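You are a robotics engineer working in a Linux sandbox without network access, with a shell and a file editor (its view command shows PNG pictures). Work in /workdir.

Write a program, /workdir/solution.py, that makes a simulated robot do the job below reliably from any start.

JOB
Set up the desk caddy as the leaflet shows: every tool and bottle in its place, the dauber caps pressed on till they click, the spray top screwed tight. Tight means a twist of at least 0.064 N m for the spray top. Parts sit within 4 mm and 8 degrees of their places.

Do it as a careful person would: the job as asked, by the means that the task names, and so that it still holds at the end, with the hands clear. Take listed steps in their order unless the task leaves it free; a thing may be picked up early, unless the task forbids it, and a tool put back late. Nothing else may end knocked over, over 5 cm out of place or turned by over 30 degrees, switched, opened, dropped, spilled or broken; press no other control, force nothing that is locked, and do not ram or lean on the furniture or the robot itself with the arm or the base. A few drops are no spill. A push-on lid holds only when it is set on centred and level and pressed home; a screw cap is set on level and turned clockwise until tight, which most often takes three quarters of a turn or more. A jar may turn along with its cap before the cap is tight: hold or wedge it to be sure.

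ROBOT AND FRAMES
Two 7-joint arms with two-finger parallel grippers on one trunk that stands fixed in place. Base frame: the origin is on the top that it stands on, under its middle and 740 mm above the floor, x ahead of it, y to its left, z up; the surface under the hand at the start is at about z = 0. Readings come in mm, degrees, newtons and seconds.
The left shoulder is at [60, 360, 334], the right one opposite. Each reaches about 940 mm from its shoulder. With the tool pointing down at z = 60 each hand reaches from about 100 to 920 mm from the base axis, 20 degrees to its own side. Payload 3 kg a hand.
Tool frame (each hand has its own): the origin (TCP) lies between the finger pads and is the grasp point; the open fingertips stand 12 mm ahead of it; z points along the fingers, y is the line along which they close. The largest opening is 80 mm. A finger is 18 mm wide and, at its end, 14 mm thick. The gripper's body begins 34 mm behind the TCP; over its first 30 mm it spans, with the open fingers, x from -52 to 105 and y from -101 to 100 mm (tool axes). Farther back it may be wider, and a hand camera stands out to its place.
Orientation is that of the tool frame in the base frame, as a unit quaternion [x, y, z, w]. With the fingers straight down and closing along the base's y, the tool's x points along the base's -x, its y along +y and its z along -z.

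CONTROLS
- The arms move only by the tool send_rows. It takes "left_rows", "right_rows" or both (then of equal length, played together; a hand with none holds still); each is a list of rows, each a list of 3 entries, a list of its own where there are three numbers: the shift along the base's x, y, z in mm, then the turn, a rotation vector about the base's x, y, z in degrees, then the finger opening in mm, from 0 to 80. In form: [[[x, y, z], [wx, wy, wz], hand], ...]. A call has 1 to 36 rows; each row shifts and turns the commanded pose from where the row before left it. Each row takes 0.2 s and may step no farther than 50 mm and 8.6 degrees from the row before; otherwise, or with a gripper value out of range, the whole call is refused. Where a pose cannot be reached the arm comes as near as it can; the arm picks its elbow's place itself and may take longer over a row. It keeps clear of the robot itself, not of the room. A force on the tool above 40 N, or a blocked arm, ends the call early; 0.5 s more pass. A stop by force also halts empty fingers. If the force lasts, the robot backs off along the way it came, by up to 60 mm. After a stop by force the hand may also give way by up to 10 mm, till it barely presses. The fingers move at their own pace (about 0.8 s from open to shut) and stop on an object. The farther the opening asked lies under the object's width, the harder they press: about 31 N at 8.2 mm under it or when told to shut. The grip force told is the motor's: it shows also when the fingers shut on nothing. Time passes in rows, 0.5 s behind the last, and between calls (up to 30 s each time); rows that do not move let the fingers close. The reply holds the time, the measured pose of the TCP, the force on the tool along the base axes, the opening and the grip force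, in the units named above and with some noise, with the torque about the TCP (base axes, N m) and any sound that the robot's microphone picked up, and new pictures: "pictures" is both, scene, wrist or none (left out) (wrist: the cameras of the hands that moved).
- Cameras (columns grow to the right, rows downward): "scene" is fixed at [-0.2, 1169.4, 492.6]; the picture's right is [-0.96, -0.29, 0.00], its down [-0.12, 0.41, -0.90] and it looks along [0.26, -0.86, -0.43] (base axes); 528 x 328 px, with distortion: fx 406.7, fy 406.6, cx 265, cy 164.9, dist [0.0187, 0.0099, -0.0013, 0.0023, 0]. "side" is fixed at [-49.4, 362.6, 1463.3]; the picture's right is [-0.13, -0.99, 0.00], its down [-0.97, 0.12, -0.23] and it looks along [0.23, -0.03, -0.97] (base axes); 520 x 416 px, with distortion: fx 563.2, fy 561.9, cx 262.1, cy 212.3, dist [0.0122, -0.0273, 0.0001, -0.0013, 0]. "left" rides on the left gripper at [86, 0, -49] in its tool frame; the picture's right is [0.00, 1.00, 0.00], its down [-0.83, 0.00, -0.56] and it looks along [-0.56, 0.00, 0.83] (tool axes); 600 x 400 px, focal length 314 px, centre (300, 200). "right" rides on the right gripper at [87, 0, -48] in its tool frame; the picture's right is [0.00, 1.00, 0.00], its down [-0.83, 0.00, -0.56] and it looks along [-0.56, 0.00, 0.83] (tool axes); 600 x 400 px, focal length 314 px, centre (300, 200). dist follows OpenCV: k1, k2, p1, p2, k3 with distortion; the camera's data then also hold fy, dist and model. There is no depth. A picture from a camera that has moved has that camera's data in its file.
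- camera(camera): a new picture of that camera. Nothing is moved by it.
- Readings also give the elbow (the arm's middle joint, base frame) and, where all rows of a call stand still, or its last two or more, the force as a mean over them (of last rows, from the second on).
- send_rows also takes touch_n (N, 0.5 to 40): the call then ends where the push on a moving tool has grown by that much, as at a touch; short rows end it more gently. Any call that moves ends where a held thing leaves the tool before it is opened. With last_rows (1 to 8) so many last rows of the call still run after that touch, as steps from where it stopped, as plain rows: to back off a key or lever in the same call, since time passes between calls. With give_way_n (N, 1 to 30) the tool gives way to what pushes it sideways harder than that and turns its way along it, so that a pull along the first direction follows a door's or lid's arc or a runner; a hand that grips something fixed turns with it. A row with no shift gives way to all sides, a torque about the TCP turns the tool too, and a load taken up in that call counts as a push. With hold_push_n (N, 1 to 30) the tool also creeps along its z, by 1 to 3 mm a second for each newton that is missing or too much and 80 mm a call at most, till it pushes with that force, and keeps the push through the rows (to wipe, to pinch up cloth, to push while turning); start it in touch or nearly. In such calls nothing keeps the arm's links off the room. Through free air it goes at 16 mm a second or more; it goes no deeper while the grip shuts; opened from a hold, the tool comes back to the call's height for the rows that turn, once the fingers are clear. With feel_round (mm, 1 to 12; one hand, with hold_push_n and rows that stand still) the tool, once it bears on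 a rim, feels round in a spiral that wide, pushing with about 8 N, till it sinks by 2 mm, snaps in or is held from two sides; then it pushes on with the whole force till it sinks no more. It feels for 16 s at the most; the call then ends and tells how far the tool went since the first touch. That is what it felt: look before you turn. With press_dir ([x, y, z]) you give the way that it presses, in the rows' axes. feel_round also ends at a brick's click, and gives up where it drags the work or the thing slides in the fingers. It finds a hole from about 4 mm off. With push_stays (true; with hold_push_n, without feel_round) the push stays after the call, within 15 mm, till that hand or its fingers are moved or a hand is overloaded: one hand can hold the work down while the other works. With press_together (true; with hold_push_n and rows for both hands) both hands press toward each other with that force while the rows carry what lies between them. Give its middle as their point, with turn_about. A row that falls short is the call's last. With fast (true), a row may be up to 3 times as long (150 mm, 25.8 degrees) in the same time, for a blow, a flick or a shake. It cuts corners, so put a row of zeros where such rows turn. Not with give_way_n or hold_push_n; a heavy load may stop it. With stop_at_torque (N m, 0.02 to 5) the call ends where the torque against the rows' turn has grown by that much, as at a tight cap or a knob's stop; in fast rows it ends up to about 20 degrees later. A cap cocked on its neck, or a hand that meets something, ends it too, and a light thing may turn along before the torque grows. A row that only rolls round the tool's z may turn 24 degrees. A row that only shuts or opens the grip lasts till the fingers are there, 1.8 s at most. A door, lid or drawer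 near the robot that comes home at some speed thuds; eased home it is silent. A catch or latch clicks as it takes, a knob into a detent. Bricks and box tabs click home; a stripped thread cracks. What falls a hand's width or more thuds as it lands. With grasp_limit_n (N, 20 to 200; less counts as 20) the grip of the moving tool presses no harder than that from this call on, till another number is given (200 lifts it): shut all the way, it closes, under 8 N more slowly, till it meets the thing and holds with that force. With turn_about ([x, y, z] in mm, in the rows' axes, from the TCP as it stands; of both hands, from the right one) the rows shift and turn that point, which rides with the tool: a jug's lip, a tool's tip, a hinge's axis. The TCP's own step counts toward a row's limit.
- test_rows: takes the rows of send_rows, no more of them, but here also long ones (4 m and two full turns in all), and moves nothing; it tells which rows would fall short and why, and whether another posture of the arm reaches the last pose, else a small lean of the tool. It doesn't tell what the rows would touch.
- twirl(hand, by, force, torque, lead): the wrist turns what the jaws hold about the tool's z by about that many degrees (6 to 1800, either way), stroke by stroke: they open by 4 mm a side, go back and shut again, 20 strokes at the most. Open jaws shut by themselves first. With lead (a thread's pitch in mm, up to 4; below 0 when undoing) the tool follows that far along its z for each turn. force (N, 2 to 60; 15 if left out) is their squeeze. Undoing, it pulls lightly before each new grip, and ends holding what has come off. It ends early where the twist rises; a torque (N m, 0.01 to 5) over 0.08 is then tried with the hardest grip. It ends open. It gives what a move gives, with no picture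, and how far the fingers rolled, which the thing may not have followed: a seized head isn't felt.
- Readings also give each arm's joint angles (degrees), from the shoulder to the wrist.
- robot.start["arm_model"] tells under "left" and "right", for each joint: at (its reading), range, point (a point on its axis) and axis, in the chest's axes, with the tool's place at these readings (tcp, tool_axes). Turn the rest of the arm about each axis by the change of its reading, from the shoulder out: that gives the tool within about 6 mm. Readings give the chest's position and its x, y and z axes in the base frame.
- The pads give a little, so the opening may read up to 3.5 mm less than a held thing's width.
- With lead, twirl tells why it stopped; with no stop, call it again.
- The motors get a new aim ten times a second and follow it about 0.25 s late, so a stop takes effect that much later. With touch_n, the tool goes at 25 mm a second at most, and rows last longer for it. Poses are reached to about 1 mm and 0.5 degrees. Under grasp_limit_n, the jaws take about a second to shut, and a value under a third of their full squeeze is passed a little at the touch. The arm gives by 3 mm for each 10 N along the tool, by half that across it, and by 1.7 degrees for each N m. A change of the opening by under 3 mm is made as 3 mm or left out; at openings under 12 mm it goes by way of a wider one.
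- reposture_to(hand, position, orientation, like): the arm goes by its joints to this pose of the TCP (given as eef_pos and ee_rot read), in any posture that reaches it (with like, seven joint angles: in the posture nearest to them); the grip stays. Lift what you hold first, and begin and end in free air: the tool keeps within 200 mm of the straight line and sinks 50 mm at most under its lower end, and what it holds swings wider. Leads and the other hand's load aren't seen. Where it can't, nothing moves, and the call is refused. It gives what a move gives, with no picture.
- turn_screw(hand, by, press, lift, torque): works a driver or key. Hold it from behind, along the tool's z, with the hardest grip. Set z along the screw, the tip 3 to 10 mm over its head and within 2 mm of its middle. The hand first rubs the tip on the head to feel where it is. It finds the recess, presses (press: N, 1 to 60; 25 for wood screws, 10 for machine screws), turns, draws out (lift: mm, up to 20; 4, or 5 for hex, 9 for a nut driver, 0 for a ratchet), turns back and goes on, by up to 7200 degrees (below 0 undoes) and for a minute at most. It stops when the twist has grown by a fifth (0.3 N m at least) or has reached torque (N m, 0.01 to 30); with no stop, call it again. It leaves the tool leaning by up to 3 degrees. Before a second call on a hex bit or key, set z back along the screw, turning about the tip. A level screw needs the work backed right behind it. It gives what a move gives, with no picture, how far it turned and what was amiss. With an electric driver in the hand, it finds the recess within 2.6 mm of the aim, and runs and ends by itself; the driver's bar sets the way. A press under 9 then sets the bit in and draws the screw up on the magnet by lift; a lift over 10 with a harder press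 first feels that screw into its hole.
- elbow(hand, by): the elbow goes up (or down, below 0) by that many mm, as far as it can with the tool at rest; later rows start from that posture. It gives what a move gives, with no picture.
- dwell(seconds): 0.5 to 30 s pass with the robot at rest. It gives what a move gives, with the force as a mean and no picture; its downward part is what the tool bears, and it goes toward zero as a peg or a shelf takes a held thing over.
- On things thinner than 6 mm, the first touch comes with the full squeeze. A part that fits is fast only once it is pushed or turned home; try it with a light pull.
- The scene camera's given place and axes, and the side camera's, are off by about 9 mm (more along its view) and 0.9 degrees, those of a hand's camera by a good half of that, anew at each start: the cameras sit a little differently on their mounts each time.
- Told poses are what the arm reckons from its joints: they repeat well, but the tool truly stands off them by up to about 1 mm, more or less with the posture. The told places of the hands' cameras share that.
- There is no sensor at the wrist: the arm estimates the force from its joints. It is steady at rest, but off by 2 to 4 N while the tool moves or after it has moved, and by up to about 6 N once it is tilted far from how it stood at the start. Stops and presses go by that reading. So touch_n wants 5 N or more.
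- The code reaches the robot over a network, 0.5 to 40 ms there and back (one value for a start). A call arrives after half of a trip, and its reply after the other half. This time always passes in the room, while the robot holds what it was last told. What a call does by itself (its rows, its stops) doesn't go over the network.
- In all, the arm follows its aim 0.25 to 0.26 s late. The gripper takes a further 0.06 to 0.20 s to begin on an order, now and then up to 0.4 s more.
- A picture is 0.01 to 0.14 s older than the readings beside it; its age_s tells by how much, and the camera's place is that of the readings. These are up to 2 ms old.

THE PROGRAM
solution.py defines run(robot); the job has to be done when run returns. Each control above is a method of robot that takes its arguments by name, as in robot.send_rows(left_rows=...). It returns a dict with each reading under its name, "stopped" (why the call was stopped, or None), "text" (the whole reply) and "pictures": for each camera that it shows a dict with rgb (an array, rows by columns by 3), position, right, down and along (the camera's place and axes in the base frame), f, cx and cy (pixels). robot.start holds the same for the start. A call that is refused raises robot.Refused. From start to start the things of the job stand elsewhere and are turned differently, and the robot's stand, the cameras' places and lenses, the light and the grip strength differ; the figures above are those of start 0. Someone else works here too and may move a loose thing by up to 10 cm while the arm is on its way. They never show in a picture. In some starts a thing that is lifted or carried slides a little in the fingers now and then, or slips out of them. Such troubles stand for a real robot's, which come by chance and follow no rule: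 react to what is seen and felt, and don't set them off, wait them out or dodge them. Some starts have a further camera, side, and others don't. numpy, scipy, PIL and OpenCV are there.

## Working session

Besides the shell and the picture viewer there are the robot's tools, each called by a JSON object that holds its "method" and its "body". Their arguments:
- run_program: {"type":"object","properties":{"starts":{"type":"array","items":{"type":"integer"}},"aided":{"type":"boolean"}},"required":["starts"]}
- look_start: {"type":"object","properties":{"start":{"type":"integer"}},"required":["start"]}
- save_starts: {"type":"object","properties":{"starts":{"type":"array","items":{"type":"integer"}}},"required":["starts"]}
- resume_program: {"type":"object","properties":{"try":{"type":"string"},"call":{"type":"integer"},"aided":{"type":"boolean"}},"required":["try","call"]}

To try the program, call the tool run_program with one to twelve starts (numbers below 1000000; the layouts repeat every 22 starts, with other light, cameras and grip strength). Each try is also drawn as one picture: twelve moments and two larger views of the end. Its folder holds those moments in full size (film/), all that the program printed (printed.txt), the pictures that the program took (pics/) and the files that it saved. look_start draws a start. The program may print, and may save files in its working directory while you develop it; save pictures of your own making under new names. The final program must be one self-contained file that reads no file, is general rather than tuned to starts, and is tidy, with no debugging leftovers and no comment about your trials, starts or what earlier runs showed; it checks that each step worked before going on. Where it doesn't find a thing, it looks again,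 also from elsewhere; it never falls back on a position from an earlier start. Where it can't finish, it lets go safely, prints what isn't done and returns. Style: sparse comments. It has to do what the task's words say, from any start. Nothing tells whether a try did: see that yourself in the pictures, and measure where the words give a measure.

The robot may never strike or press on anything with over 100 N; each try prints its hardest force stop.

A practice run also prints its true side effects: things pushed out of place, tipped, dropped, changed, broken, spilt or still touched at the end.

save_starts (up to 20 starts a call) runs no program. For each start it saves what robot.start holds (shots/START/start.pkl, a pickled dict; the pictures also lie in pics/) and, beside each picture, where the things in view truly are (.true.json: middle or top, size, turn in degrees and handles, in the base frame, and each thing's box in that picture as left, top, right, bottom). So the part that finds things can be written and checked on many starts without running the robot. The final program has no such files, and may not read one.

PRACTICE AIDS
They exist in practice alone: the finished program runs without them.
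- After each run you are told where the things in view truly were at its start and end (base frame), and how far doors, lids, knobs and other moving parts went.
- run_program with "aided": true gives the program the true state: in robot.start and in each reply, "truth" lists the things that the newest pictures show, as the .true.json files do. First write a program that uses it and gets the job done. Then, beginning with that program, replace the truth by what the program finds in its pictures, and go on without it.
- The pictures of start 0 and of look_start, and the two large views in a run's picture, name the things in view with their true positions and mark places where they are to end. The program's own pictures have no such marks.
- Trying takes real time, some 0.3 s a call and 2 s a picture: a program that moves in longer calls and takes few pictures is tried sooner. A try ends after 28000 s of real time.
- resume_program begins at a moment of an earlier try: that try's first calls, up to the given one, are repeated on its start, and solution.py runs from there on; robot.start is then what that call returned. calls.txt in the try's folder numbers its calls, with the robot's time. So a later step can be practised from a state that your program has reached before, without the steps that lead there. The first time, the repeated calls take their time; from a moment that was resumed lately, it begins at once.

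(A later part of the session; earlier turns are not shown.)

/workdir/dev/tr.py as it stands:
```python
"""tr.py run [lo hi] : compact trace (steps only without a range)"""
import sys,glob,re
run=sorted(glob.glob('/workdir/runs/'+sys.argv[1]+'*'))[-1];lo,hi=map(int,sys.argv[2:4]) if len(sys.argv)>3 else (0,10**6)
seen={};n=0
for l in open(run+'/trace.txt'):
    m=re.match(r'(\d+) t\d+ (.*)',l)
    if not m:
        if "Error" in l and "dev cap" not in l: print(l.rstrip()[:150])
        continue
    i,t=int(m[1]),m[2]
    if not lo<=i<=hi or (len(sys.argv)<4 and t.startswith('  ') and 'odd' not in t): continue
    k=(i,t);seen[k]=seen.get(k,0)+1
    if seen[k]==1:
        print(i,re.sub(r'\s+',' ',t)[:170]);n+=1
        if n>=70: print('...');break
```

```bash
cd /workdir && python dev/tr.py 045_start437 355 392 | cut -c1-135 | grep -v "feel False" | grep -v "find.* 0\.[012]\|None 0" | head -24; echo; python dev/tr.py 045_start437 880 985 | cut -c1-135 | grep -v "feel False" | grep -v "find.* 0\.[012]\|None 0" | head -40
```

```text
361  travel right [ 203. -755. 380.] c0.0 q[-68, -24, -2, 137, -1, 68, 1]
364  travel left [633. 267. 81.] c5.0 q[-96, -67, 114, 130, -32, 5, -59]
365  sight scrubber [0. 0. 0.] 0.0 0.00
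365  find scrubber [714.3 319. 17. ] y-178.9 t90 0.58
365  find scrubber [676.3 327.2 31. ] y91.8 t90 0.41
365  find scrubber [711. 317.4 23. ] y-177.9 t90 0.53
365 !! scrubber: it isn't where it was
366 seek scrubber
368  travel left [618. 272. 218.] c8.5 q[-86, -53, 94, 142, -43, -9, -75]
376  travel left [531. 287. 136.] c9.7 q[65, 19, -39, 150, 60, -13, -13]
377  sight scrubber [-0.2 0.3 0. ] 0.2 0.32
377  find scrubber [639.1 270.6 0. ] y-0.0 t0 0.65
377  find scrubber [682.5 331.1 17. ] y93.9 t90 0.48
377  find scrubber [531.2 318.7 37. ] y91.4 t90 0.36
377  find scrubber [678. 327.9 23. ] y97.1 t90 0.32
377  seek [639.1 270.6 0. ] y-0.0 t0
377 take scrubber left s50 b60 y0 c14.6 at [639.1 270.6 0. ] y-0.0 t0
383  travel left [632. 268. 81.] c6.0 q[63, 42, -48, 124, -112, 22, -10]
384  sight scrubber [0. 0. 0.] 0.0 0.00
384  find scrubber [690.9 332.1 17. ] y91.6 t90 0.52
384  find scrubber [673.4 323.7 47. ] y91.4 t90 0.52
384  find scrubber [680.8 326.5 37. ] y91.5 t90 0.51
384  find scrubber [709.9 318.3 23. ] y-178.8 t90 0.58
384 !! scrubber: it isn't where it was

882  travel right [ 204. -754. 380.] c0.0 q[-68, -24, -1, 137, -1, 67, 1]
884  travel left [499. 181. 240.] c0.0 q[-2, 0, 5, 144, 82, 67, -142]
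890  travel right [515. -44. 308.] c0.0 q[3, -1, 20, 131, 70, 54, -118]
893  hold [-0.2 -0.7 -0.4] [ 0. 0. -0.1] like 0.57 wit2 w 5.0 
901 insert creaser right s107 b-30 y-180 c7.5
907  travel left [-304. 570. 380.] c0.0 q[-142, -24, -7, 136, -3, 68, 3]
907 !! creaser: the right hand finds no way there
907 hand_over creaser right s107 b-30 y-180 -> s42 b-90 y0
912  travel left [204. 755. 380.] c0.0 q[-69, -24, -1, 137, 0, 68, 0]
914  travel right [522. -52. 310.] c0.0 q[2, 4, 18, 124, 60, 66, -110]
919  travel left [464. 173. 225.] c0.0 q[-2, -4, 8, 152, 88, 65, -136]
922  hold [ 1. -0.2 0. ] [-0.1 -0.2 -0.1] like 0.94 wit2 w 5.0 
930 hand_over creaser left s42 b-90 y0 -> s100 b30 y0
936  travel right [ 203. -754. 379.] c0.0 q[-67, -24, -3, 136, -1, 68, 1]
938  travel left [455. 134. 304.] c0.0 q[0, -3, 9, 134, 56, 82, -106]
944  travel right [ 420. -104. 336.] c0.0 q[64, -32, -42, 155, 70, 41, 85]
947  hold [ 0. 0. -0.] [ 0. -0. 0.] like 0.96 wit2 w 5.0 
955 insert creaser right s100 b30 y0 c9.7
961  travel left [-304. 570. 380.] c0.0 q[-142, -25, -7, 136, -3, 68, 3]
961 !! creaser: the right hand finds no way there
961 !! creaser: there is nowhere to put it
961 abandon creaser
962  feel True left [ 0. 0.5 161.2] F[ 1. -0. 2.]
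964 seek creaser
969  travel left [203. 754. 380.] c0.0 q[-69, -24, -1, 137, 0, 68, 0]
974  travel right [474. -32. 177.] c0.5 q[24, 27, 7, 105, 20, 82, 28]
978  travel right [443. 98. 192.] c3.3 q[9, 33, 49, 105, -31, 67, -187]
979  find creaser [ 747.3 -171.5 2.5] y90.4 t90 0.31
984  travel right [ 565. -129. 292.] c3.6 q[16, 6, 7, 117, 6, 62, -127]
985  find creaser [ -2.8 -290.4 32.5] y-79.1 t90 0.46
985  find creaser [167.1 336.3 22.5] y140.6 t90 0.42
985  find creaser [ 72.4 244.3 16.5] y-39.7 t90 0.41
985  seek [ -2.8 -290.4 32.5] y-79.1 t90
985 !! creaser: no hand gets at it
985 take ruler left s60 b-90 y90 c33.4 at [234.2 799.7 15.5] y171.6 t90
```

```bash
cd /workdir && wc -l src/*.py && ls dev
```

```text
   209 src/10_kin.py
   277 src/20_shapes.py
   322 src/30_vision.py
   255 src/40_world.py
   277 src/50_arm.py
   430 src/60_plan.py
   213 src/70_pilot.py
   277 src/75_lookout.py
   430 src/80_job.py
  2690 total
acc_a.pkl
base0.py
build.py
cal0.py
cal2.pkl
calls.py
cl.py
domeset.py
drops.py
ed.py
ev.py
exp1.py
exp10.py
exp11.py
exp12.py
exp2.py
exp3.py
exp4.py
exp5.py
exp6.py
exp7.py
exp8.py
exp9.py
exp_meas.py
exp_screw.py
exp_survey.py
fake.py
fitcol.py
fitcol2.py
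fitcol3.py
geo.py
hl.py
hooks.py
ins.py
ins2.py
kin0.py
lg.py
mkfound.py
mosaic.py
ortho.py
pickerr.py
post.pkl
pv.py
rec.py
rep.pkl
sb.py
scr.py
slides.py
st.py
survey_acc.pkl
sv.py
swings.pkl
swings2.pkl
t_block.py
t_cal.py
t_cal2.py
t_cup.py
t_cup2.py
t_cup3.py
t_dome.py
t_dome2.py
t_dome3.py
t_dome4.py
t_dome5.py
t_dome6.py
t_dome7.py
t_f.py
t_f2.py
t_f3.py
t_f4.py
t_f5.py
t_fing.py
t_flat.py
t_keep.py
t_lane.py
t_lane2.py
t_meet.py
t_meet2.py
t_mouth.py
t_near.py
t_one.py
t_own.py
t_own2.py
t_pb.py
t_pinch.py
t_pinch2.py
t_plan.py
t_plan2.py
t_probe.py
t_probe2.py
t_rack.py
t_ref.py
t_ref2.py
t_refu.py
t_refu2.py
t_refu3.py
t_refu4.py
t_refu5.py
t_refu6.py
t_refu7.py
t_rel.py
t_rep.py
t_rep2.py
t_rep3.py
t_route.py
t_rul.py
t_rul2.py
t_rul3.py
t_search.py
t_seeds.py
t_shape.py
t_shove.py
t_stock.py
t_stock2.py
t_stuck.py
t_tests.py
t_why.py
t_world.py
tab.py
top.py
tr.py
tune.py
tune_caddy.py
v.py
```

```bash
cd /workdir && cat src/40_world.py
```

```text
# ---------------------------------------------------------------- world

CELL, COARSE = 2.0, 5
GRID_LOW, GRID_SIZE = np.array([-400.0, -1100.0]), np.array([650, 1100])
DESK = np.array([-40.0, -850.0]), np.array([720.0, 900.0])
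CERTAIN, SURE, LIKELY = 0.45, 0.38, 0.15


def cells(points):
    return tuple(np.moveaxis(np.clip((points[..., :2] - GRID_LOW) / CELL, 0, GRID_SIZE - 1).astype(int), -1, 0))


def widen(heights, mm):
    n = int(round(mm / CELL))
    square = int(round(0.41 * n))
    heights = cv2.dilate(heights, np.ones((2 * square + 1,) * 2, np.uint8))
    return cv2.dilate(heights, cv2.getStructuringElement(cv2.MORPH_CROSS, (3, 3)), iterations=n - square)


def stamp(heights, points):
    np.maximum.at(heights, cells(points), points[:, 2].astype(np.float32))


class Relief:
    """The height of whatever stands on the desk. What is clear of it stays clear when it is lifted."""

    def __init__(self, heights):
        self.widened = {0: heights}

    def height(self, points, margin=0):
        if margin not in self.widened:
            self.widened[margin] = widen(self.widened[0], margin)
        return self.widened[margin][cells(points)]

    def hides(self, points, eye):
        path = points[:, None] + unit(eye - points)[:, None] * np.arange(3, 200, 2.5)[:, None]
        nearer = norm(path - points[:, None]) < norm(eye - points)[:, None]
        return (nearer & (path[..., 2] < self.height(path) - 1.5)).any(1)


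def by_handle(pose, views, relief):
    """The cup's pose, turned to where its handle shows."""
    views = [view.without(pose(SHAPES["cup"].parts[0].corners.reshape(-1, 3)), edge=1) for view in views]
    yaws, points = np.arange(0, 360, 3.0), pose(HANDLE.skin[0])
    shown = max(np.mean((view.codes(view.project(points)[0]) != BLIND) & ~relief.hides(points, view.pose.p))
                for view in views)
    score = match(HANDLE, np.tile(pose.p, (len(yaws), 1)), pose.R @ rz(yaws), views)
    best = score.argmax() if score.max() > max(score[0] + 0.1, 0.2 if shown > 0.4 else 0.45) else 0
    return pose @ flat_pose(0, 0, 0, yaws[best])


def by_mouth(pose, view):
    """A standing cap's pose, turned over if need be: from near by, its hollow shows darker than its rim."""
    upright = pose if pose.tilt() < 90 else pose @ CAP_OVER
    eye, shades = upright.inv()(view.pose.p) - CAP_OVER.p, []
    for radii in ((2, 4, 6, 8, 10, 11, 12), (14.7,)):
        rings = np.vstack([radius * rz(np.arange(0, 360, 10.0))[:, :, 0] for radius in radii])
        uv = view.project(upright(rings + CAP_OVER.p))[0]
        shades.append(view.sample(view.rgb.mean(2), uv)[view.codes(uv) != BLIND])
    if upright.tilt() > 20 or not 0.35 * norm(eye) < eye[2] or norm(eye) > 200 or min(map(len, shades)) < 24:
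        return pose
    return upright @ CAP_OVER if np.percentile(shades[0], 12) < 0.84 * np.percentile(shades[1], 70) else upright


def by_ticks(pose, views, relief, in_hand=False):
    """The ruler's pose, turned over or round if need be: its front has ticks, 3 mm apart, along one edge."""
    middle, wave = Pose(SHAPES["ruler"].centre), np.hanning(72) * np.exp(2j * np.pi * np.arange(72) / 12) / 18
    signs = 1, 1
    for view in views:
        face = np.sign(pose.inv()(view.pose.p)[1])
        x, z = np.meshgrid((-9, -8, -7, 7, 8, 9), np.arange(3, 147, 0.25), indexing="ij")
        points = pose(np.dstack([x, np.full(x.shape, 1.5 * face), z]))
        uv = view.project(points)[0].astype(np.float32)
        blue = cv2.remap(view.rgb, uv[..., 0], uv[..., 1], cv2.INTER_LINEAR)[..., 2].reshape(2, 3, 8, 72).mean(1) + 1
        sharp = np.minimum(norm(uv[2, 12::72] - uv[2, ::72]) / 4, norm(uv[3, ::72] - uv[2, ::72]) / 22)
        shown = (view.codes(uv) != BLIND).reshape(6, 8, 72).all((0, 2)) & ~relief.hides(points[2, 36::72], view.pose.p)
        if (shown & (sharp > 0.45)).sum() < 2:
            continue
        ripple = np.median(abs((blue / blue.mean(2, keepdims=True) - 1) @ wave)[:, shown & (sharp > 0.45)], 1)
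        if ripple.max() > max(0.025, 3 * ripple.min()):
            signs = np.sign(ripple[1] - ripple[0]), -face
            break
        if not in_hand and ripple.max() < 0.012 and (shown & (sharp > 1) & (blue.max((0, 2)) < 240)).sum() > 2:
            signs = face, face
    return pose @ middle @ Pose(R=np.diag([*signs, np.prod(signs)]).astype(float)) @ middle.inv()


class Thing:
    def __init__(self, name):
        self.name, self.kind = name, "cap" if name in CAPS else name
        self.shape = SHAPES[self.kind]
        self.pose = self.host = self.last_place = None
        self.last_axis = UP
        self.fast = self.doubted = False
        self.twists = []

    @property
    def centre(self):
        return self.pose(self.shape.centre)

    @property
    def seated(self):
        return self.host is not None and self.name in SEATS and self.host.name == SEATS[self.name].host


class World:
    def __init__(self, shoulders):
        self.things = {name: Thing(name) for name in ("caddy", "leaflet", *STANDS, *SEATS)}
        self.wall = 630.0
        self.robot, self.keep_out = np.zeros((2, *GRID_SIZE), np.float32)
        stamp(self.robot, SHAPES["mast"].points)
        for shoulder in shoulders:
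            stamp(self.robot, SHAPES["pedestal"].points + shoulder * (1, 1, 0))
            stamp(self.keep_out, SHAPES["keep-out"].points + shoulder * (1, 1, 0))
        self.clutter = np.full(GRID_SIZE, 280, np.float32)
        self.bulk = np.zeros(GRID_SIZE, bool)

    def __getitem__(self, name):
        return self.things[name]

    def riders(self, host):
        direct = [thing for thing in self.things.values() if thing.host is host]
        return direct + [rider for thing in direct for rider in self.riders(thing)]

    def move(self, thing, pose):
        """Gives a thing a new pose; whatever stands in it goes along."""
        for rider in self.riders(thing):
            rider.pose = pose @ thing.pose.inv() @ rider.pose
        thing.pose = pose

    def place(self, thing, pose):
        """Notes a thing that has turned up somewhere new."""
        if thing.name in SEATS or thing.pose is None:
            self.lose(thing, pose.p)
        else:
            self.move(thing, pose)
        if thing.kind == "cap" and pose.R[:, 2] @ thing.last_axis < -0.5:
            pose = pose @ CAP_OVER
        thing.pose, thing.doubted, thing.fast, thing.twists = pose, False, False, []
        self.explain_clutter(thing)

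    def lose(self, thing, near):
        for lost in (*self.riders(thing), thing):
            lost.last_axis = lost.last_axis if lost.pose is None else lost.pose.R[:, 2]
            lost.pose, lost.host, lost.last_place, lost.doubted = None, None, near, False

    def seat(self, thing, seat=None):
        """Where a thing sits in its own or another seat, once the host is in place too."""
        seat = seat or SEATS[thing.name]
        host = self[seat.host]
        return (self.seat(host) if host.name in SEATS and not host.seated else host.pose) @ seat.place

    def relief(self, *without, clutter=True, as_seated=()):
        heights = self.robot.copy()
        if clutter:
            heights = np.max([heights, self.keep_out, self.clutter], 0)
            heights[int((self.wall - GRID_LOW[0]) / CELL):] = 2000
        for thing in self.things.values():
            if thing in as_seated:
                stamp(heights, self.seat(thing)(thing.shape.points))
            elif thing.pose is not None and thing not in without:
                stamp(heights, thing.pose(thing.shape.points))
        return Relief(heights)

    def kit_relief(self, without):
        """The relief of just the things that go into the caddy."""
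        heights = np.zeros(GRID_SIZE, np.float32)
        for name in SEATS:
            if self[name].pose is not None and self[name] is not without:
                stamp(heights, self[name].pose(self[name].shape.points))
        return Relief(heights)

    def map_clutter(self, views):
        """Outlines, from the bare desk that shows around it, all that is neither desk nor a known thing."""
        step, levels = CELL * COARSE, np.arange(0, 290, 20.0)
        size = GRID_SIZE // COARSE
        floor = np.dstack([*np.meshgrid(*(GRID_LOW[k] + step * (np.arange(size[k]) + 0.5) for k in (0, 1)), indexing="ij"),
                           np.zeros(size)])
        voxels = floor[:, :, None] + levels[:, None] * UP
        free = np.zeros(voxels.shape[:3], bool)
        for view in views:
            bare = cv2.erode((LIKENESS[view.code, 0] > 0.5).astype(np.uint8), np.ones((3, 3), np.uint8))
            uv, depth = view.project(voxels)
            free |= (view.sample(bare, uv) > 0) & (depth > 0)
        known = self.relief(clutter=False).height(floor, 16) > 0
        strange = cv2.morphologyEx((~free[..., 0] & ~known).astype(np.uint8), cv2.MORPH_OPEN, np.ones((2, 2), np.uint8),
                                   anchor=(0, 0))
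        strange[floor[..., 0] < DESK[0][0]] = 0
        heights = strange * np.minimum(np.cumprod(~free, 2).sum(2) * 20 + 10, 280)
        bulk = cv2.morphologyEx(strange, cv2.MORPH_OPEN, np.ones((9, 9), np.uint8))
        self.clutter, bulk = (np.kron(v, np.ones((COARSE, COARSE))).astype(np.float32) for v in (heights, bulk))
        self.clutter, self.bulk = widen(self.clutter, 6), widen(bulk, 8) > 0

    def explain_clutter(self, thing):
        """Takes a thing that has been found out of the clutter."""
        footprint = np.zeros(GRID_SIZE, np.float32)
        footprint[cells(thing.pose(thing.shape.points))] = 1
        self.clutter[(widen(footprint, 60) > 0) & ~self.bulk] = 0

    def likeness(self, thing, pose, views, relief):
        """How far the thing's colours show where it would be seen, and how much of it would be seen."""
        P, N, C = thing.shape.skin
        total = weight = 0.0
        for view in views:
            eye = view.pose.p
            ray = unit(pose.inv()(eye) - P)
            uv, depth = view.project(pose(P))
            code, facing = view.codes(uv), (ray * N).sum(1)
            colours = as_seen(C, facing, N @ pose.R[2], ray @ pose.R[2])
            k = np.flatnonzero((facing > 0.2) & (code != BLIND) & (depth > 10))
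            path = P[k, None] + ray[k, None] * np.geomspace(2, 2 * thing.shape.reach, 10)[:, None]
            k = k[~thing.shape.holds(path).any(1) & ~relief.hides(pose(P[k]), eye)]
            total, weight = total + LENIENT[code[k], colours[k]].sum(), weight + len(k)
        return total / max(weight, 1), weight / len(P)

    def settle(self, thing, pose, views, relief, slack=3.0):
        """Fits a thing that rests on a level floor; gives its pose and how sure it is."""
        turning = thing.shape.order > 0 or 20 < pose.tilt() < 160
        if thing.kind == "cup" and pose.tilt() < 20:
            pose = by_handle(fit(thing.shape, pose, views, (slack, slack, 0, 0, 0, 0), slack=slack)[0], views, relief)
        sigma = (slack, slack, 0.3, 0.1, 0.1, 60 * slack / thing.shape.reach * turning)
        fitted, support = fit(thing.shape, pose, views, sigma, hidden=relief.hides, slack=slack)
        R = rz(twist(fitted.R @ pose.R.T)) @ pose.R
        level = Pose(fitted(thing.shape.centre) - R @ thing.shape.centre, R).at_height(pose.p[2])
        if thing.kind == "ruler" and thing.last_place is not None:
            level = by_ticks(level, views, relief)
        return level, support * self.likeness(thing, fitted, views, relief)[0]

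    def find(self, thing, views, area=DESK, rests=None, shape=None):
        """The likeliest place of a thing that nothing else is known to take up, and how sure it is."""
        shape, leaflet = shape or thing.shape, self["leaflet"]
        if area is DESK and leaflet.pose is not None:
            views = [view.without(leaflet.pose(leaflet.shape.corners), edge=1) for view in views]
        relief = self.relief(thing, *self.riders(thing), clutter=False)
        rests = rests or [shape.resting(shape.rests[0])]
        floor = max(rest(shape.corners)[:, 2].min() for rest in rests)
        girth = 0 if floor > 2 else max(0, int(shape.size.min() / 2) - 8)
        best, tried = (None, 0.0), []

        def allowed(points):
            borne = (relief.height(points, girth) < floor + 4) & (relief.height(points, 20) > floor - 4)
            untried = np.all([norm((points - place)[:, :2]) > 30 for place in tried], 0)
            return borne & untried & ~(self.bulk[cells(points)] & (shape.reach < 150))

        for _ in range(3 if area is DESK and floor < 2 else 1):
            for score, pose in search(shape, views, *area, rests, allowed) if best[1] < SURE else ():
                skin = pose(shape.skin[0])
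                tried.append(pose(shape.centre))
                if np.mean(skin[:, 2] < relief.height(skin) - 3) < 0.3 and score > 0.15:
                    model = copy.copy(thing)
                    model.shape = shape
                    pose, sure = self.settle(model, pose, views, relief, max(4.0, shape.reach / 12))
                    if np.sqrt(sure * score) > best[1]:
                        best = pose, np.sqrt(sure * score)
        return best
```

```bash
cd /workdir && cat src/75_lookout.py
```

```text
# ---------------------------------------------------------------- looking

SURVEY = [(440, y) for y in (665, 475, 285, 95)] + [(200, y) for y in (95, 285, 475, 665)]


def around(point, by):
    return np.maximum(point[:2] - by, DESK[0]), np.minimum(point[:2] + by, DESK[1])


class Lookout:
    def __init__(self, pilot):
        self.pilot, self.planner = pilot, pilot.planner
        self.world, self.arms = self.planner.world, self.planner.arms
        self.hunches = []

    def backdrop(self, arm):
        """The robot's own parts, where this arm's camera might take them for something else."""
        screens = arm.link_screens()[:17] + self.planner.other(arm).link_screens()
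        return screens + [part.corners.reshape(-1, 3) for part in SHAPES["mast"].parts]

    def survey(self, scatter=0):
        """Pictures of the whole desk from above, by one arm after the other."""
        views = []
        for arm in self.arms:
            for x, y in SURVEY + DICE.uniform(-scatter, scatter, (len(SURVEY), 2)):
                for yaw in (0, -35, 35, -70):
                    R = tool_axes(yaw * arm.side, 34 if x < 320 else 28 - scatter / 5)
                    tool = Pose((x, y * arm.side, 420) - R @ EYE.p, R)
                    q, ok = (v[0] for v in arm.chain.postures(tool.p[None], R[None]))
                    ok &= arm.chain.slack(q) > 4
                    if ok.any() and arm.swing(tool, q[ok.argmax()]):
                        views.append(arm.look().without(*self.backdrop(arm), edge=1))
                        break
            arm.swing(arm.berth.tool, arm.berth.posture)
        return views

    def look_at(self, point, distances, taken=(), arms=None, alone=True):
        """A new view of a point, by the free hand that has it easiest."""
        options = []
        for arm in arms or self.planner.free_arms():
            stations = self.planner.viewpoints(arm, point, distances, taken, alone)
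            if stations:
                options.append((stations[0].cost + 2 * arm.parked, arm, stations))
        if not options:
            raise NoWay("there is nowhere to look from")
        _, arm, stations = min(options, key=lambda option: option[0])
        self.pilot.travel(arm, stations, opening=80, alone=alone)
        return arm.look()

    def place_cameras(self, views):
        for arm in self.arms:
            if own := [view for view in views if view.camera is arm.camera]:
                place_by_fingers(own[:8])

    def calibrate(self, views, *slacks):
        caddy, cameras = self.world["caddy"], [arm.camera for arm in self.arms]
        for slack in slacks:
            caddy.pose, _ = fit(caddy.shape, caddy.pose, views, (10, 10, 0, 0, 0, 5), slack=slack, cameras=cameras)
            self.place_cameras(views)

    def take_stock(self, scatter):
        """Finds the caddy, learns on it how the cameras sit, and finds all the rest."""
        world, caddy = self.world, self.world["caddy"]
        for arm in self.arms:
            out = (arm.pose.p - arm.chain.shoulder) * (1, 1, 0)
            with suppress(NoWay):
                arm.glide(arm.pose.shifted(min(0, 450 - norm(out)) * unit(out)).at_height(380))
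        for arm in self.arms:
            arm.swing(arm.berth.tool, arm.berth.posture)
        for more in (0, 50):
            views = self.survey(min(scatter + more, 60))
            if self.find_caddy(views) and self.find_leaflet(views):
                break
        if caddy.pose is None:
            raise Setback("the caddy is nowhere to be seen")
        world.map_clutter(views)
        for arm in self.arms[::-1]:
            close = []
            for _ in range(2):
                with suppress(NoWay):
                    close.append(self.look_at(caddy.pose(UP * 30), (240, 460), close, [arm]))
            views += close
            self.calibrate(views, 3, 1.5)
        self.find_all(views)

    def find_caddy(self, views):
        world, caddy = self.world, self.world["caddy"]
        self.place_cameras(views)
        caddy.pose, sure = world.find(caddy, views)
        if sure > LIKELY:
            self.calibrate(views, 10, 6)
            either_way = [world.settle(caddy, caddy.pose @ flat_pose(0, 0, 0, yaw), views, BARE, 14)[0] for yaw in (0, 180)]
            caddy.pose, sure = max((world.settle(caddy, pose, views, BARE) for pose in either_way), key=lambda found: found[1])
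            self.calibrate(views, 6, 3, 2)
        caddy.pose = caddy.pose if sure > 0.25 else None
        return sure > 0.25

    def find_leaflet(self, views):
        leaflet, y = self.world["leaflet"], self.world["caddy"].pose.p[1]
        pose, sure = self.world.find(leaflet, views, ((400, y - 300), (800, y + 300)))
        if sure > SURE:
            fits = [fit(leaflet.shape, pose @ Pose((aside, 0, 0)), views, (8, 8, 0.3, 0.1, 0.1, 2), slack=10)
                    for aside in range(-80, 81, 8)]
            leaflet.pose = max(fits, key=lambda fitted: fitted[1])[0]
            self.world.wall = leaflet.pose(leaflet.shape.corners)[:, 0].max()
        return sure > SURE

    def find_all(self, views):
        world = self.world
        for name in (*STANDS, "cup", *WELLS, *CAPS, "spray top"):
            thing = world[name]
            if thing.pose is None:
                pose, sure = world.find(thing, views, shape=LOADED.get(name))
                thing.pose = pose if sure > SURE else None
                for rider, place in STANDS.get(name, {}).items() if thing.pose else ():
                    pose, sure = world.settle(world[rider], thing.pose @ place, views, world.relief(clutter=False), 2)
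                    if sure > LIKELY:
                        world[rider].pose, world[rider].host = pose, thing
        world.map_clutter(views)
        for thing in world.things.values():
            if thing.pose is not None:
                world.explain_clutter(thing)

    def sight(self, thing, views, enough=CERTAIN):
        """Tells whether the views show the thing about where it should be, and notes exactly where."""
        relief = self.world.relief(thing, clutter=False)
        pose, sure = self.world.settle(thing, thing.pose, views, relief)
        if not sure:
            # With no clear edge in sight, the colours have to tell.
            like, seen = self.world.likeness(thing, thing.pose, views, relief)
            pose, sure = thing.pose, 0.6 * like * (seen > 0.1)
        if sure > enough:
            self.world.move(thing, pose)
            thing.doubted = False
            if thing.kind == "cup" and thing.seated and abs(twist(pose.R @ self.world.seat(thing).R.T)) > 6:
                thing.host = None
        return sure > enough

    def audit(self, view):
        """Notes what the view should show and doesn't."""
        world = self.world
        for thing in world.things.values():
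            loose = thing.host is None and thing.pose is not None and all(arm.held is not thing for arm in self.arms)
            if loose and thing.name != "leaflet" and norm(thing.centre - view.pose.p) < 450:
                like, seen = world.likeness(thing, thing.pose, [view], world.relief(thing, clutter=False))
                thing.doubted |= bool(seen > 0.2 and like < LIKELY)

    def spot(self, thing, views, area):
        """Looks for a thing in the views: where it was, on its stand, or standing or lying anywhere in the area."""
        world = self.world
        if thing.pose is not None:
            if self.sight(thing, views):
                return True
            stand = thing.host if thing.host and thing.host.name in STANDS else None
            if stand and self.spot(stand, views, area) and self.sight(thing, views, LIKELY):
                return True
        best, sure, self.hunches = None, SURE, []
        for floor, tilt in product((0, 30, 20, 14, FLOOR) if thing.name in SEATS else (0,), thing.shape.rests):
            shape = LOADED.get(thing.name) if thing.pose is None else None
            pose, surer = world.find(thing, views, area, [thing.shape.resting(tilt, floor)], shape)
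            if surer > sure:
                best, sure = pose, 1.1 * surer
            elif surer > 0.2 and floor == 0:
                self.hunches.append(pose(thing.shape.centre))
        if thing.pose is not None and self.sight(thing, views, LIKELY if best is None else sure - 0.12):
            return True
        if best is not None:
            world.place(thing, best)
        return best is not None

    def search_near(self, thing, near):
        """Looks for a thing round a place from several sides; tells whether it is there."""
        views = []
        for reach in (150, 200, 300):
            with suppress(NoWay):
                views.append(self.look_at(near * (1, 1, 0), (120 + reach, 300 + reach), views))
            if len(views) > 1 and self.spot(thing, views, around(near, reach + thing.shape.reach)):
                for other in self.world.things.values():
                    if other.doubted:
                        self.sight(other, views)
                return True
        return False

    def seek(self, thing):
        """Looks for a thing where it was last or should be, then all over the desk, then closely at what is like it."""
        world = self.world
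        for name, load in STANDS.items():
            if thing.name in load and thing.pose is None and thing.last_place is None:
                if world[name].pose is None:
                    self.seek(world[name])
                thing.pose, thing.host = world[name].pose @ load[thing.name], world[name]
        near = thing.last_place if thing.pose is None else thing.centre
        if near is not None and self.search_near(thing, near):
            return
        for arm in self.arms:
            self.pilot.park(arm)
        if not self.spot(thing, self.survey(50), DESK) and not any(self.search_near(thing, at) for at in self.hunches):
            world.lose(thing, near)
            raise Impasse(f"the {thing.name} is nowhere to be seen")

    def check_hold(self, arm, views, over_seat=False):
        """Measures how the thing sits in the fingers. The hand's own camera mostly just suspects that it has slid."""
        thing, (hold, level), own = arm.held, arm.taken, views[0].camera is arm.camera
        frame, relief = arm.pose @ level, self.world.relief(thing, *self.world.riders(thing), clutter=False)
        long = thing.kind in TOOLS
        if own and long and not over_seat:
            return

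        def fitted(pose, sigma):
            pose, support = fit(thing.shape, pose, views, sigma, frame, relief.hides, 2.0 if own else 3.0)
            return pose, support * self.world.likeness(thing, pose, views, relief)[0]

        sigma = (2, 1.5, 2, 0.7, 1.5, 0.7) if not own else (0.4, 0.2, 0.6, 0.3 + 0.4 * long, 0.4 + long, 0.3)
        pose, sure = fitted(arm.pose @ hold, sigma)
        slid, _ = polish(thing.shape, pose, views, (10, 0.5, 10, 0.5, 8, 0.5), frame, rounds=7, count=200)
        slid, surer = fitted(slid, (3, 0.2 if own else 1.5, 3, 0.3, 3, 0.3))
        far = norm(slid(thing.shape.corners) - pose(thing.shape.corners)).max() > 4
        arm.slid = arm.pose.inv() @ slid if far and surer > sure + (0.12 if own else 0.04) else None
        if arm.slid and (not own or long or arm.balks > 1):
            pose, sure, arm.taken, arm.slid = slid, surer, (arm.slid, level), None
        if sure < 0.1 and arm.width < 2:
            raise Dropped(arm)
        if thing.kind == "ruler" and thing.last_place is not None:
            turn = pose.inv() @ by_ticks(pose, views, relief, in_hand=True)
            pose, arm.taken = pose @ turn, (arm.taken[0] @ turn, level)
        arm.hold, thing.pose = arm.pose.inv() @ pose, pose

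    def caddy_in(self, views, held):
        """The caddy's pose as these views have it, with their cameras' errors."""
        caddy = self.world["caddy"]
        hidden = self.world.relief(held, caddy, clutter=False).hides
        views = [view.without(held.pose(held.shape.points[::5])) for view in views]
        return fit(caddy.shape, caddy.pose, views, (2, 2, 1, 0.3, 0.3, 1), hidden=hidden, slack=2.0)[0]

    def witness(self, arm):
        """Views by the other hand of what this one holds over its seat, brought in line with each other."""
        views, other = [], self.planner.other(arm)
        other.trail.clear()
        for _ in range(3):
            with suppress(NoWay):
                if len(views) < 2:
                    view = self.look_at(arm.held.pose.p, (220, 520), views, [other], alone=False)
                    views.append(view.without(*arm.screens(), edge=3))
        with suppress(NoWay):
            other.retrace()
        for view in views[1:]:
            view.told = self.caddy_in(views[:1], arm.held) @ self.caddy_in([view], arm.held).inv() @ view.told
        return views

    def sight_seat(self, thing, seat, views):
        """Where the held thing would sit in this seat, as the views show it, or None if they don't."""
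        world, caddy = self.world, self.world["caddy"]
        host, views = world[seat.host], [view.without(thing.pose(thing.shape.points[::5])) for view in views]
        if host.name in STANDS:
            return host.pose @ seat.place if self.sight(host, views, LIKELY) else None
        if not self.sight(caddy, views, LIKELY):
            return None
        pose = self.caddy_in(views, thing)
        if host is not caddy:
            relief, sigma = world.relief(thing, host, clutter=False), (1, 1, 0.1, 0.05, 0.05, 3 * host.shape.order)
            pose = fit(host.shape, pose @ caddy.pose.inv() @ host.pose, views, sigma, hidden=relief.hides, slack=2)[0]
            like, seen = world.likeness(host, pose, views, relief)
            if seen > 0.05 and like < LIKELY:
                return None
        pose = pose @ seat.place
        return flat_pose(*pose.p, twist(pose.R))

    def inspect(self):
        """Looks the caddy over, and doubts what doesn't show in its seat."""
        world, views = self.world, []
        for _ in range(3):
            with suppress(NoWay):
                views.append(self.look_at(world["caddy"].pose(UP * 40), (280, 420), views))
        for thing in world.things.values():
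            if thing.seated:
                like, seen = world.likeness(thing, thing.pose, views, world.relief(thing, clutter=False))
                thing.doubted = bool(seen > 0.1 and like < 2 * LIKELY)
```

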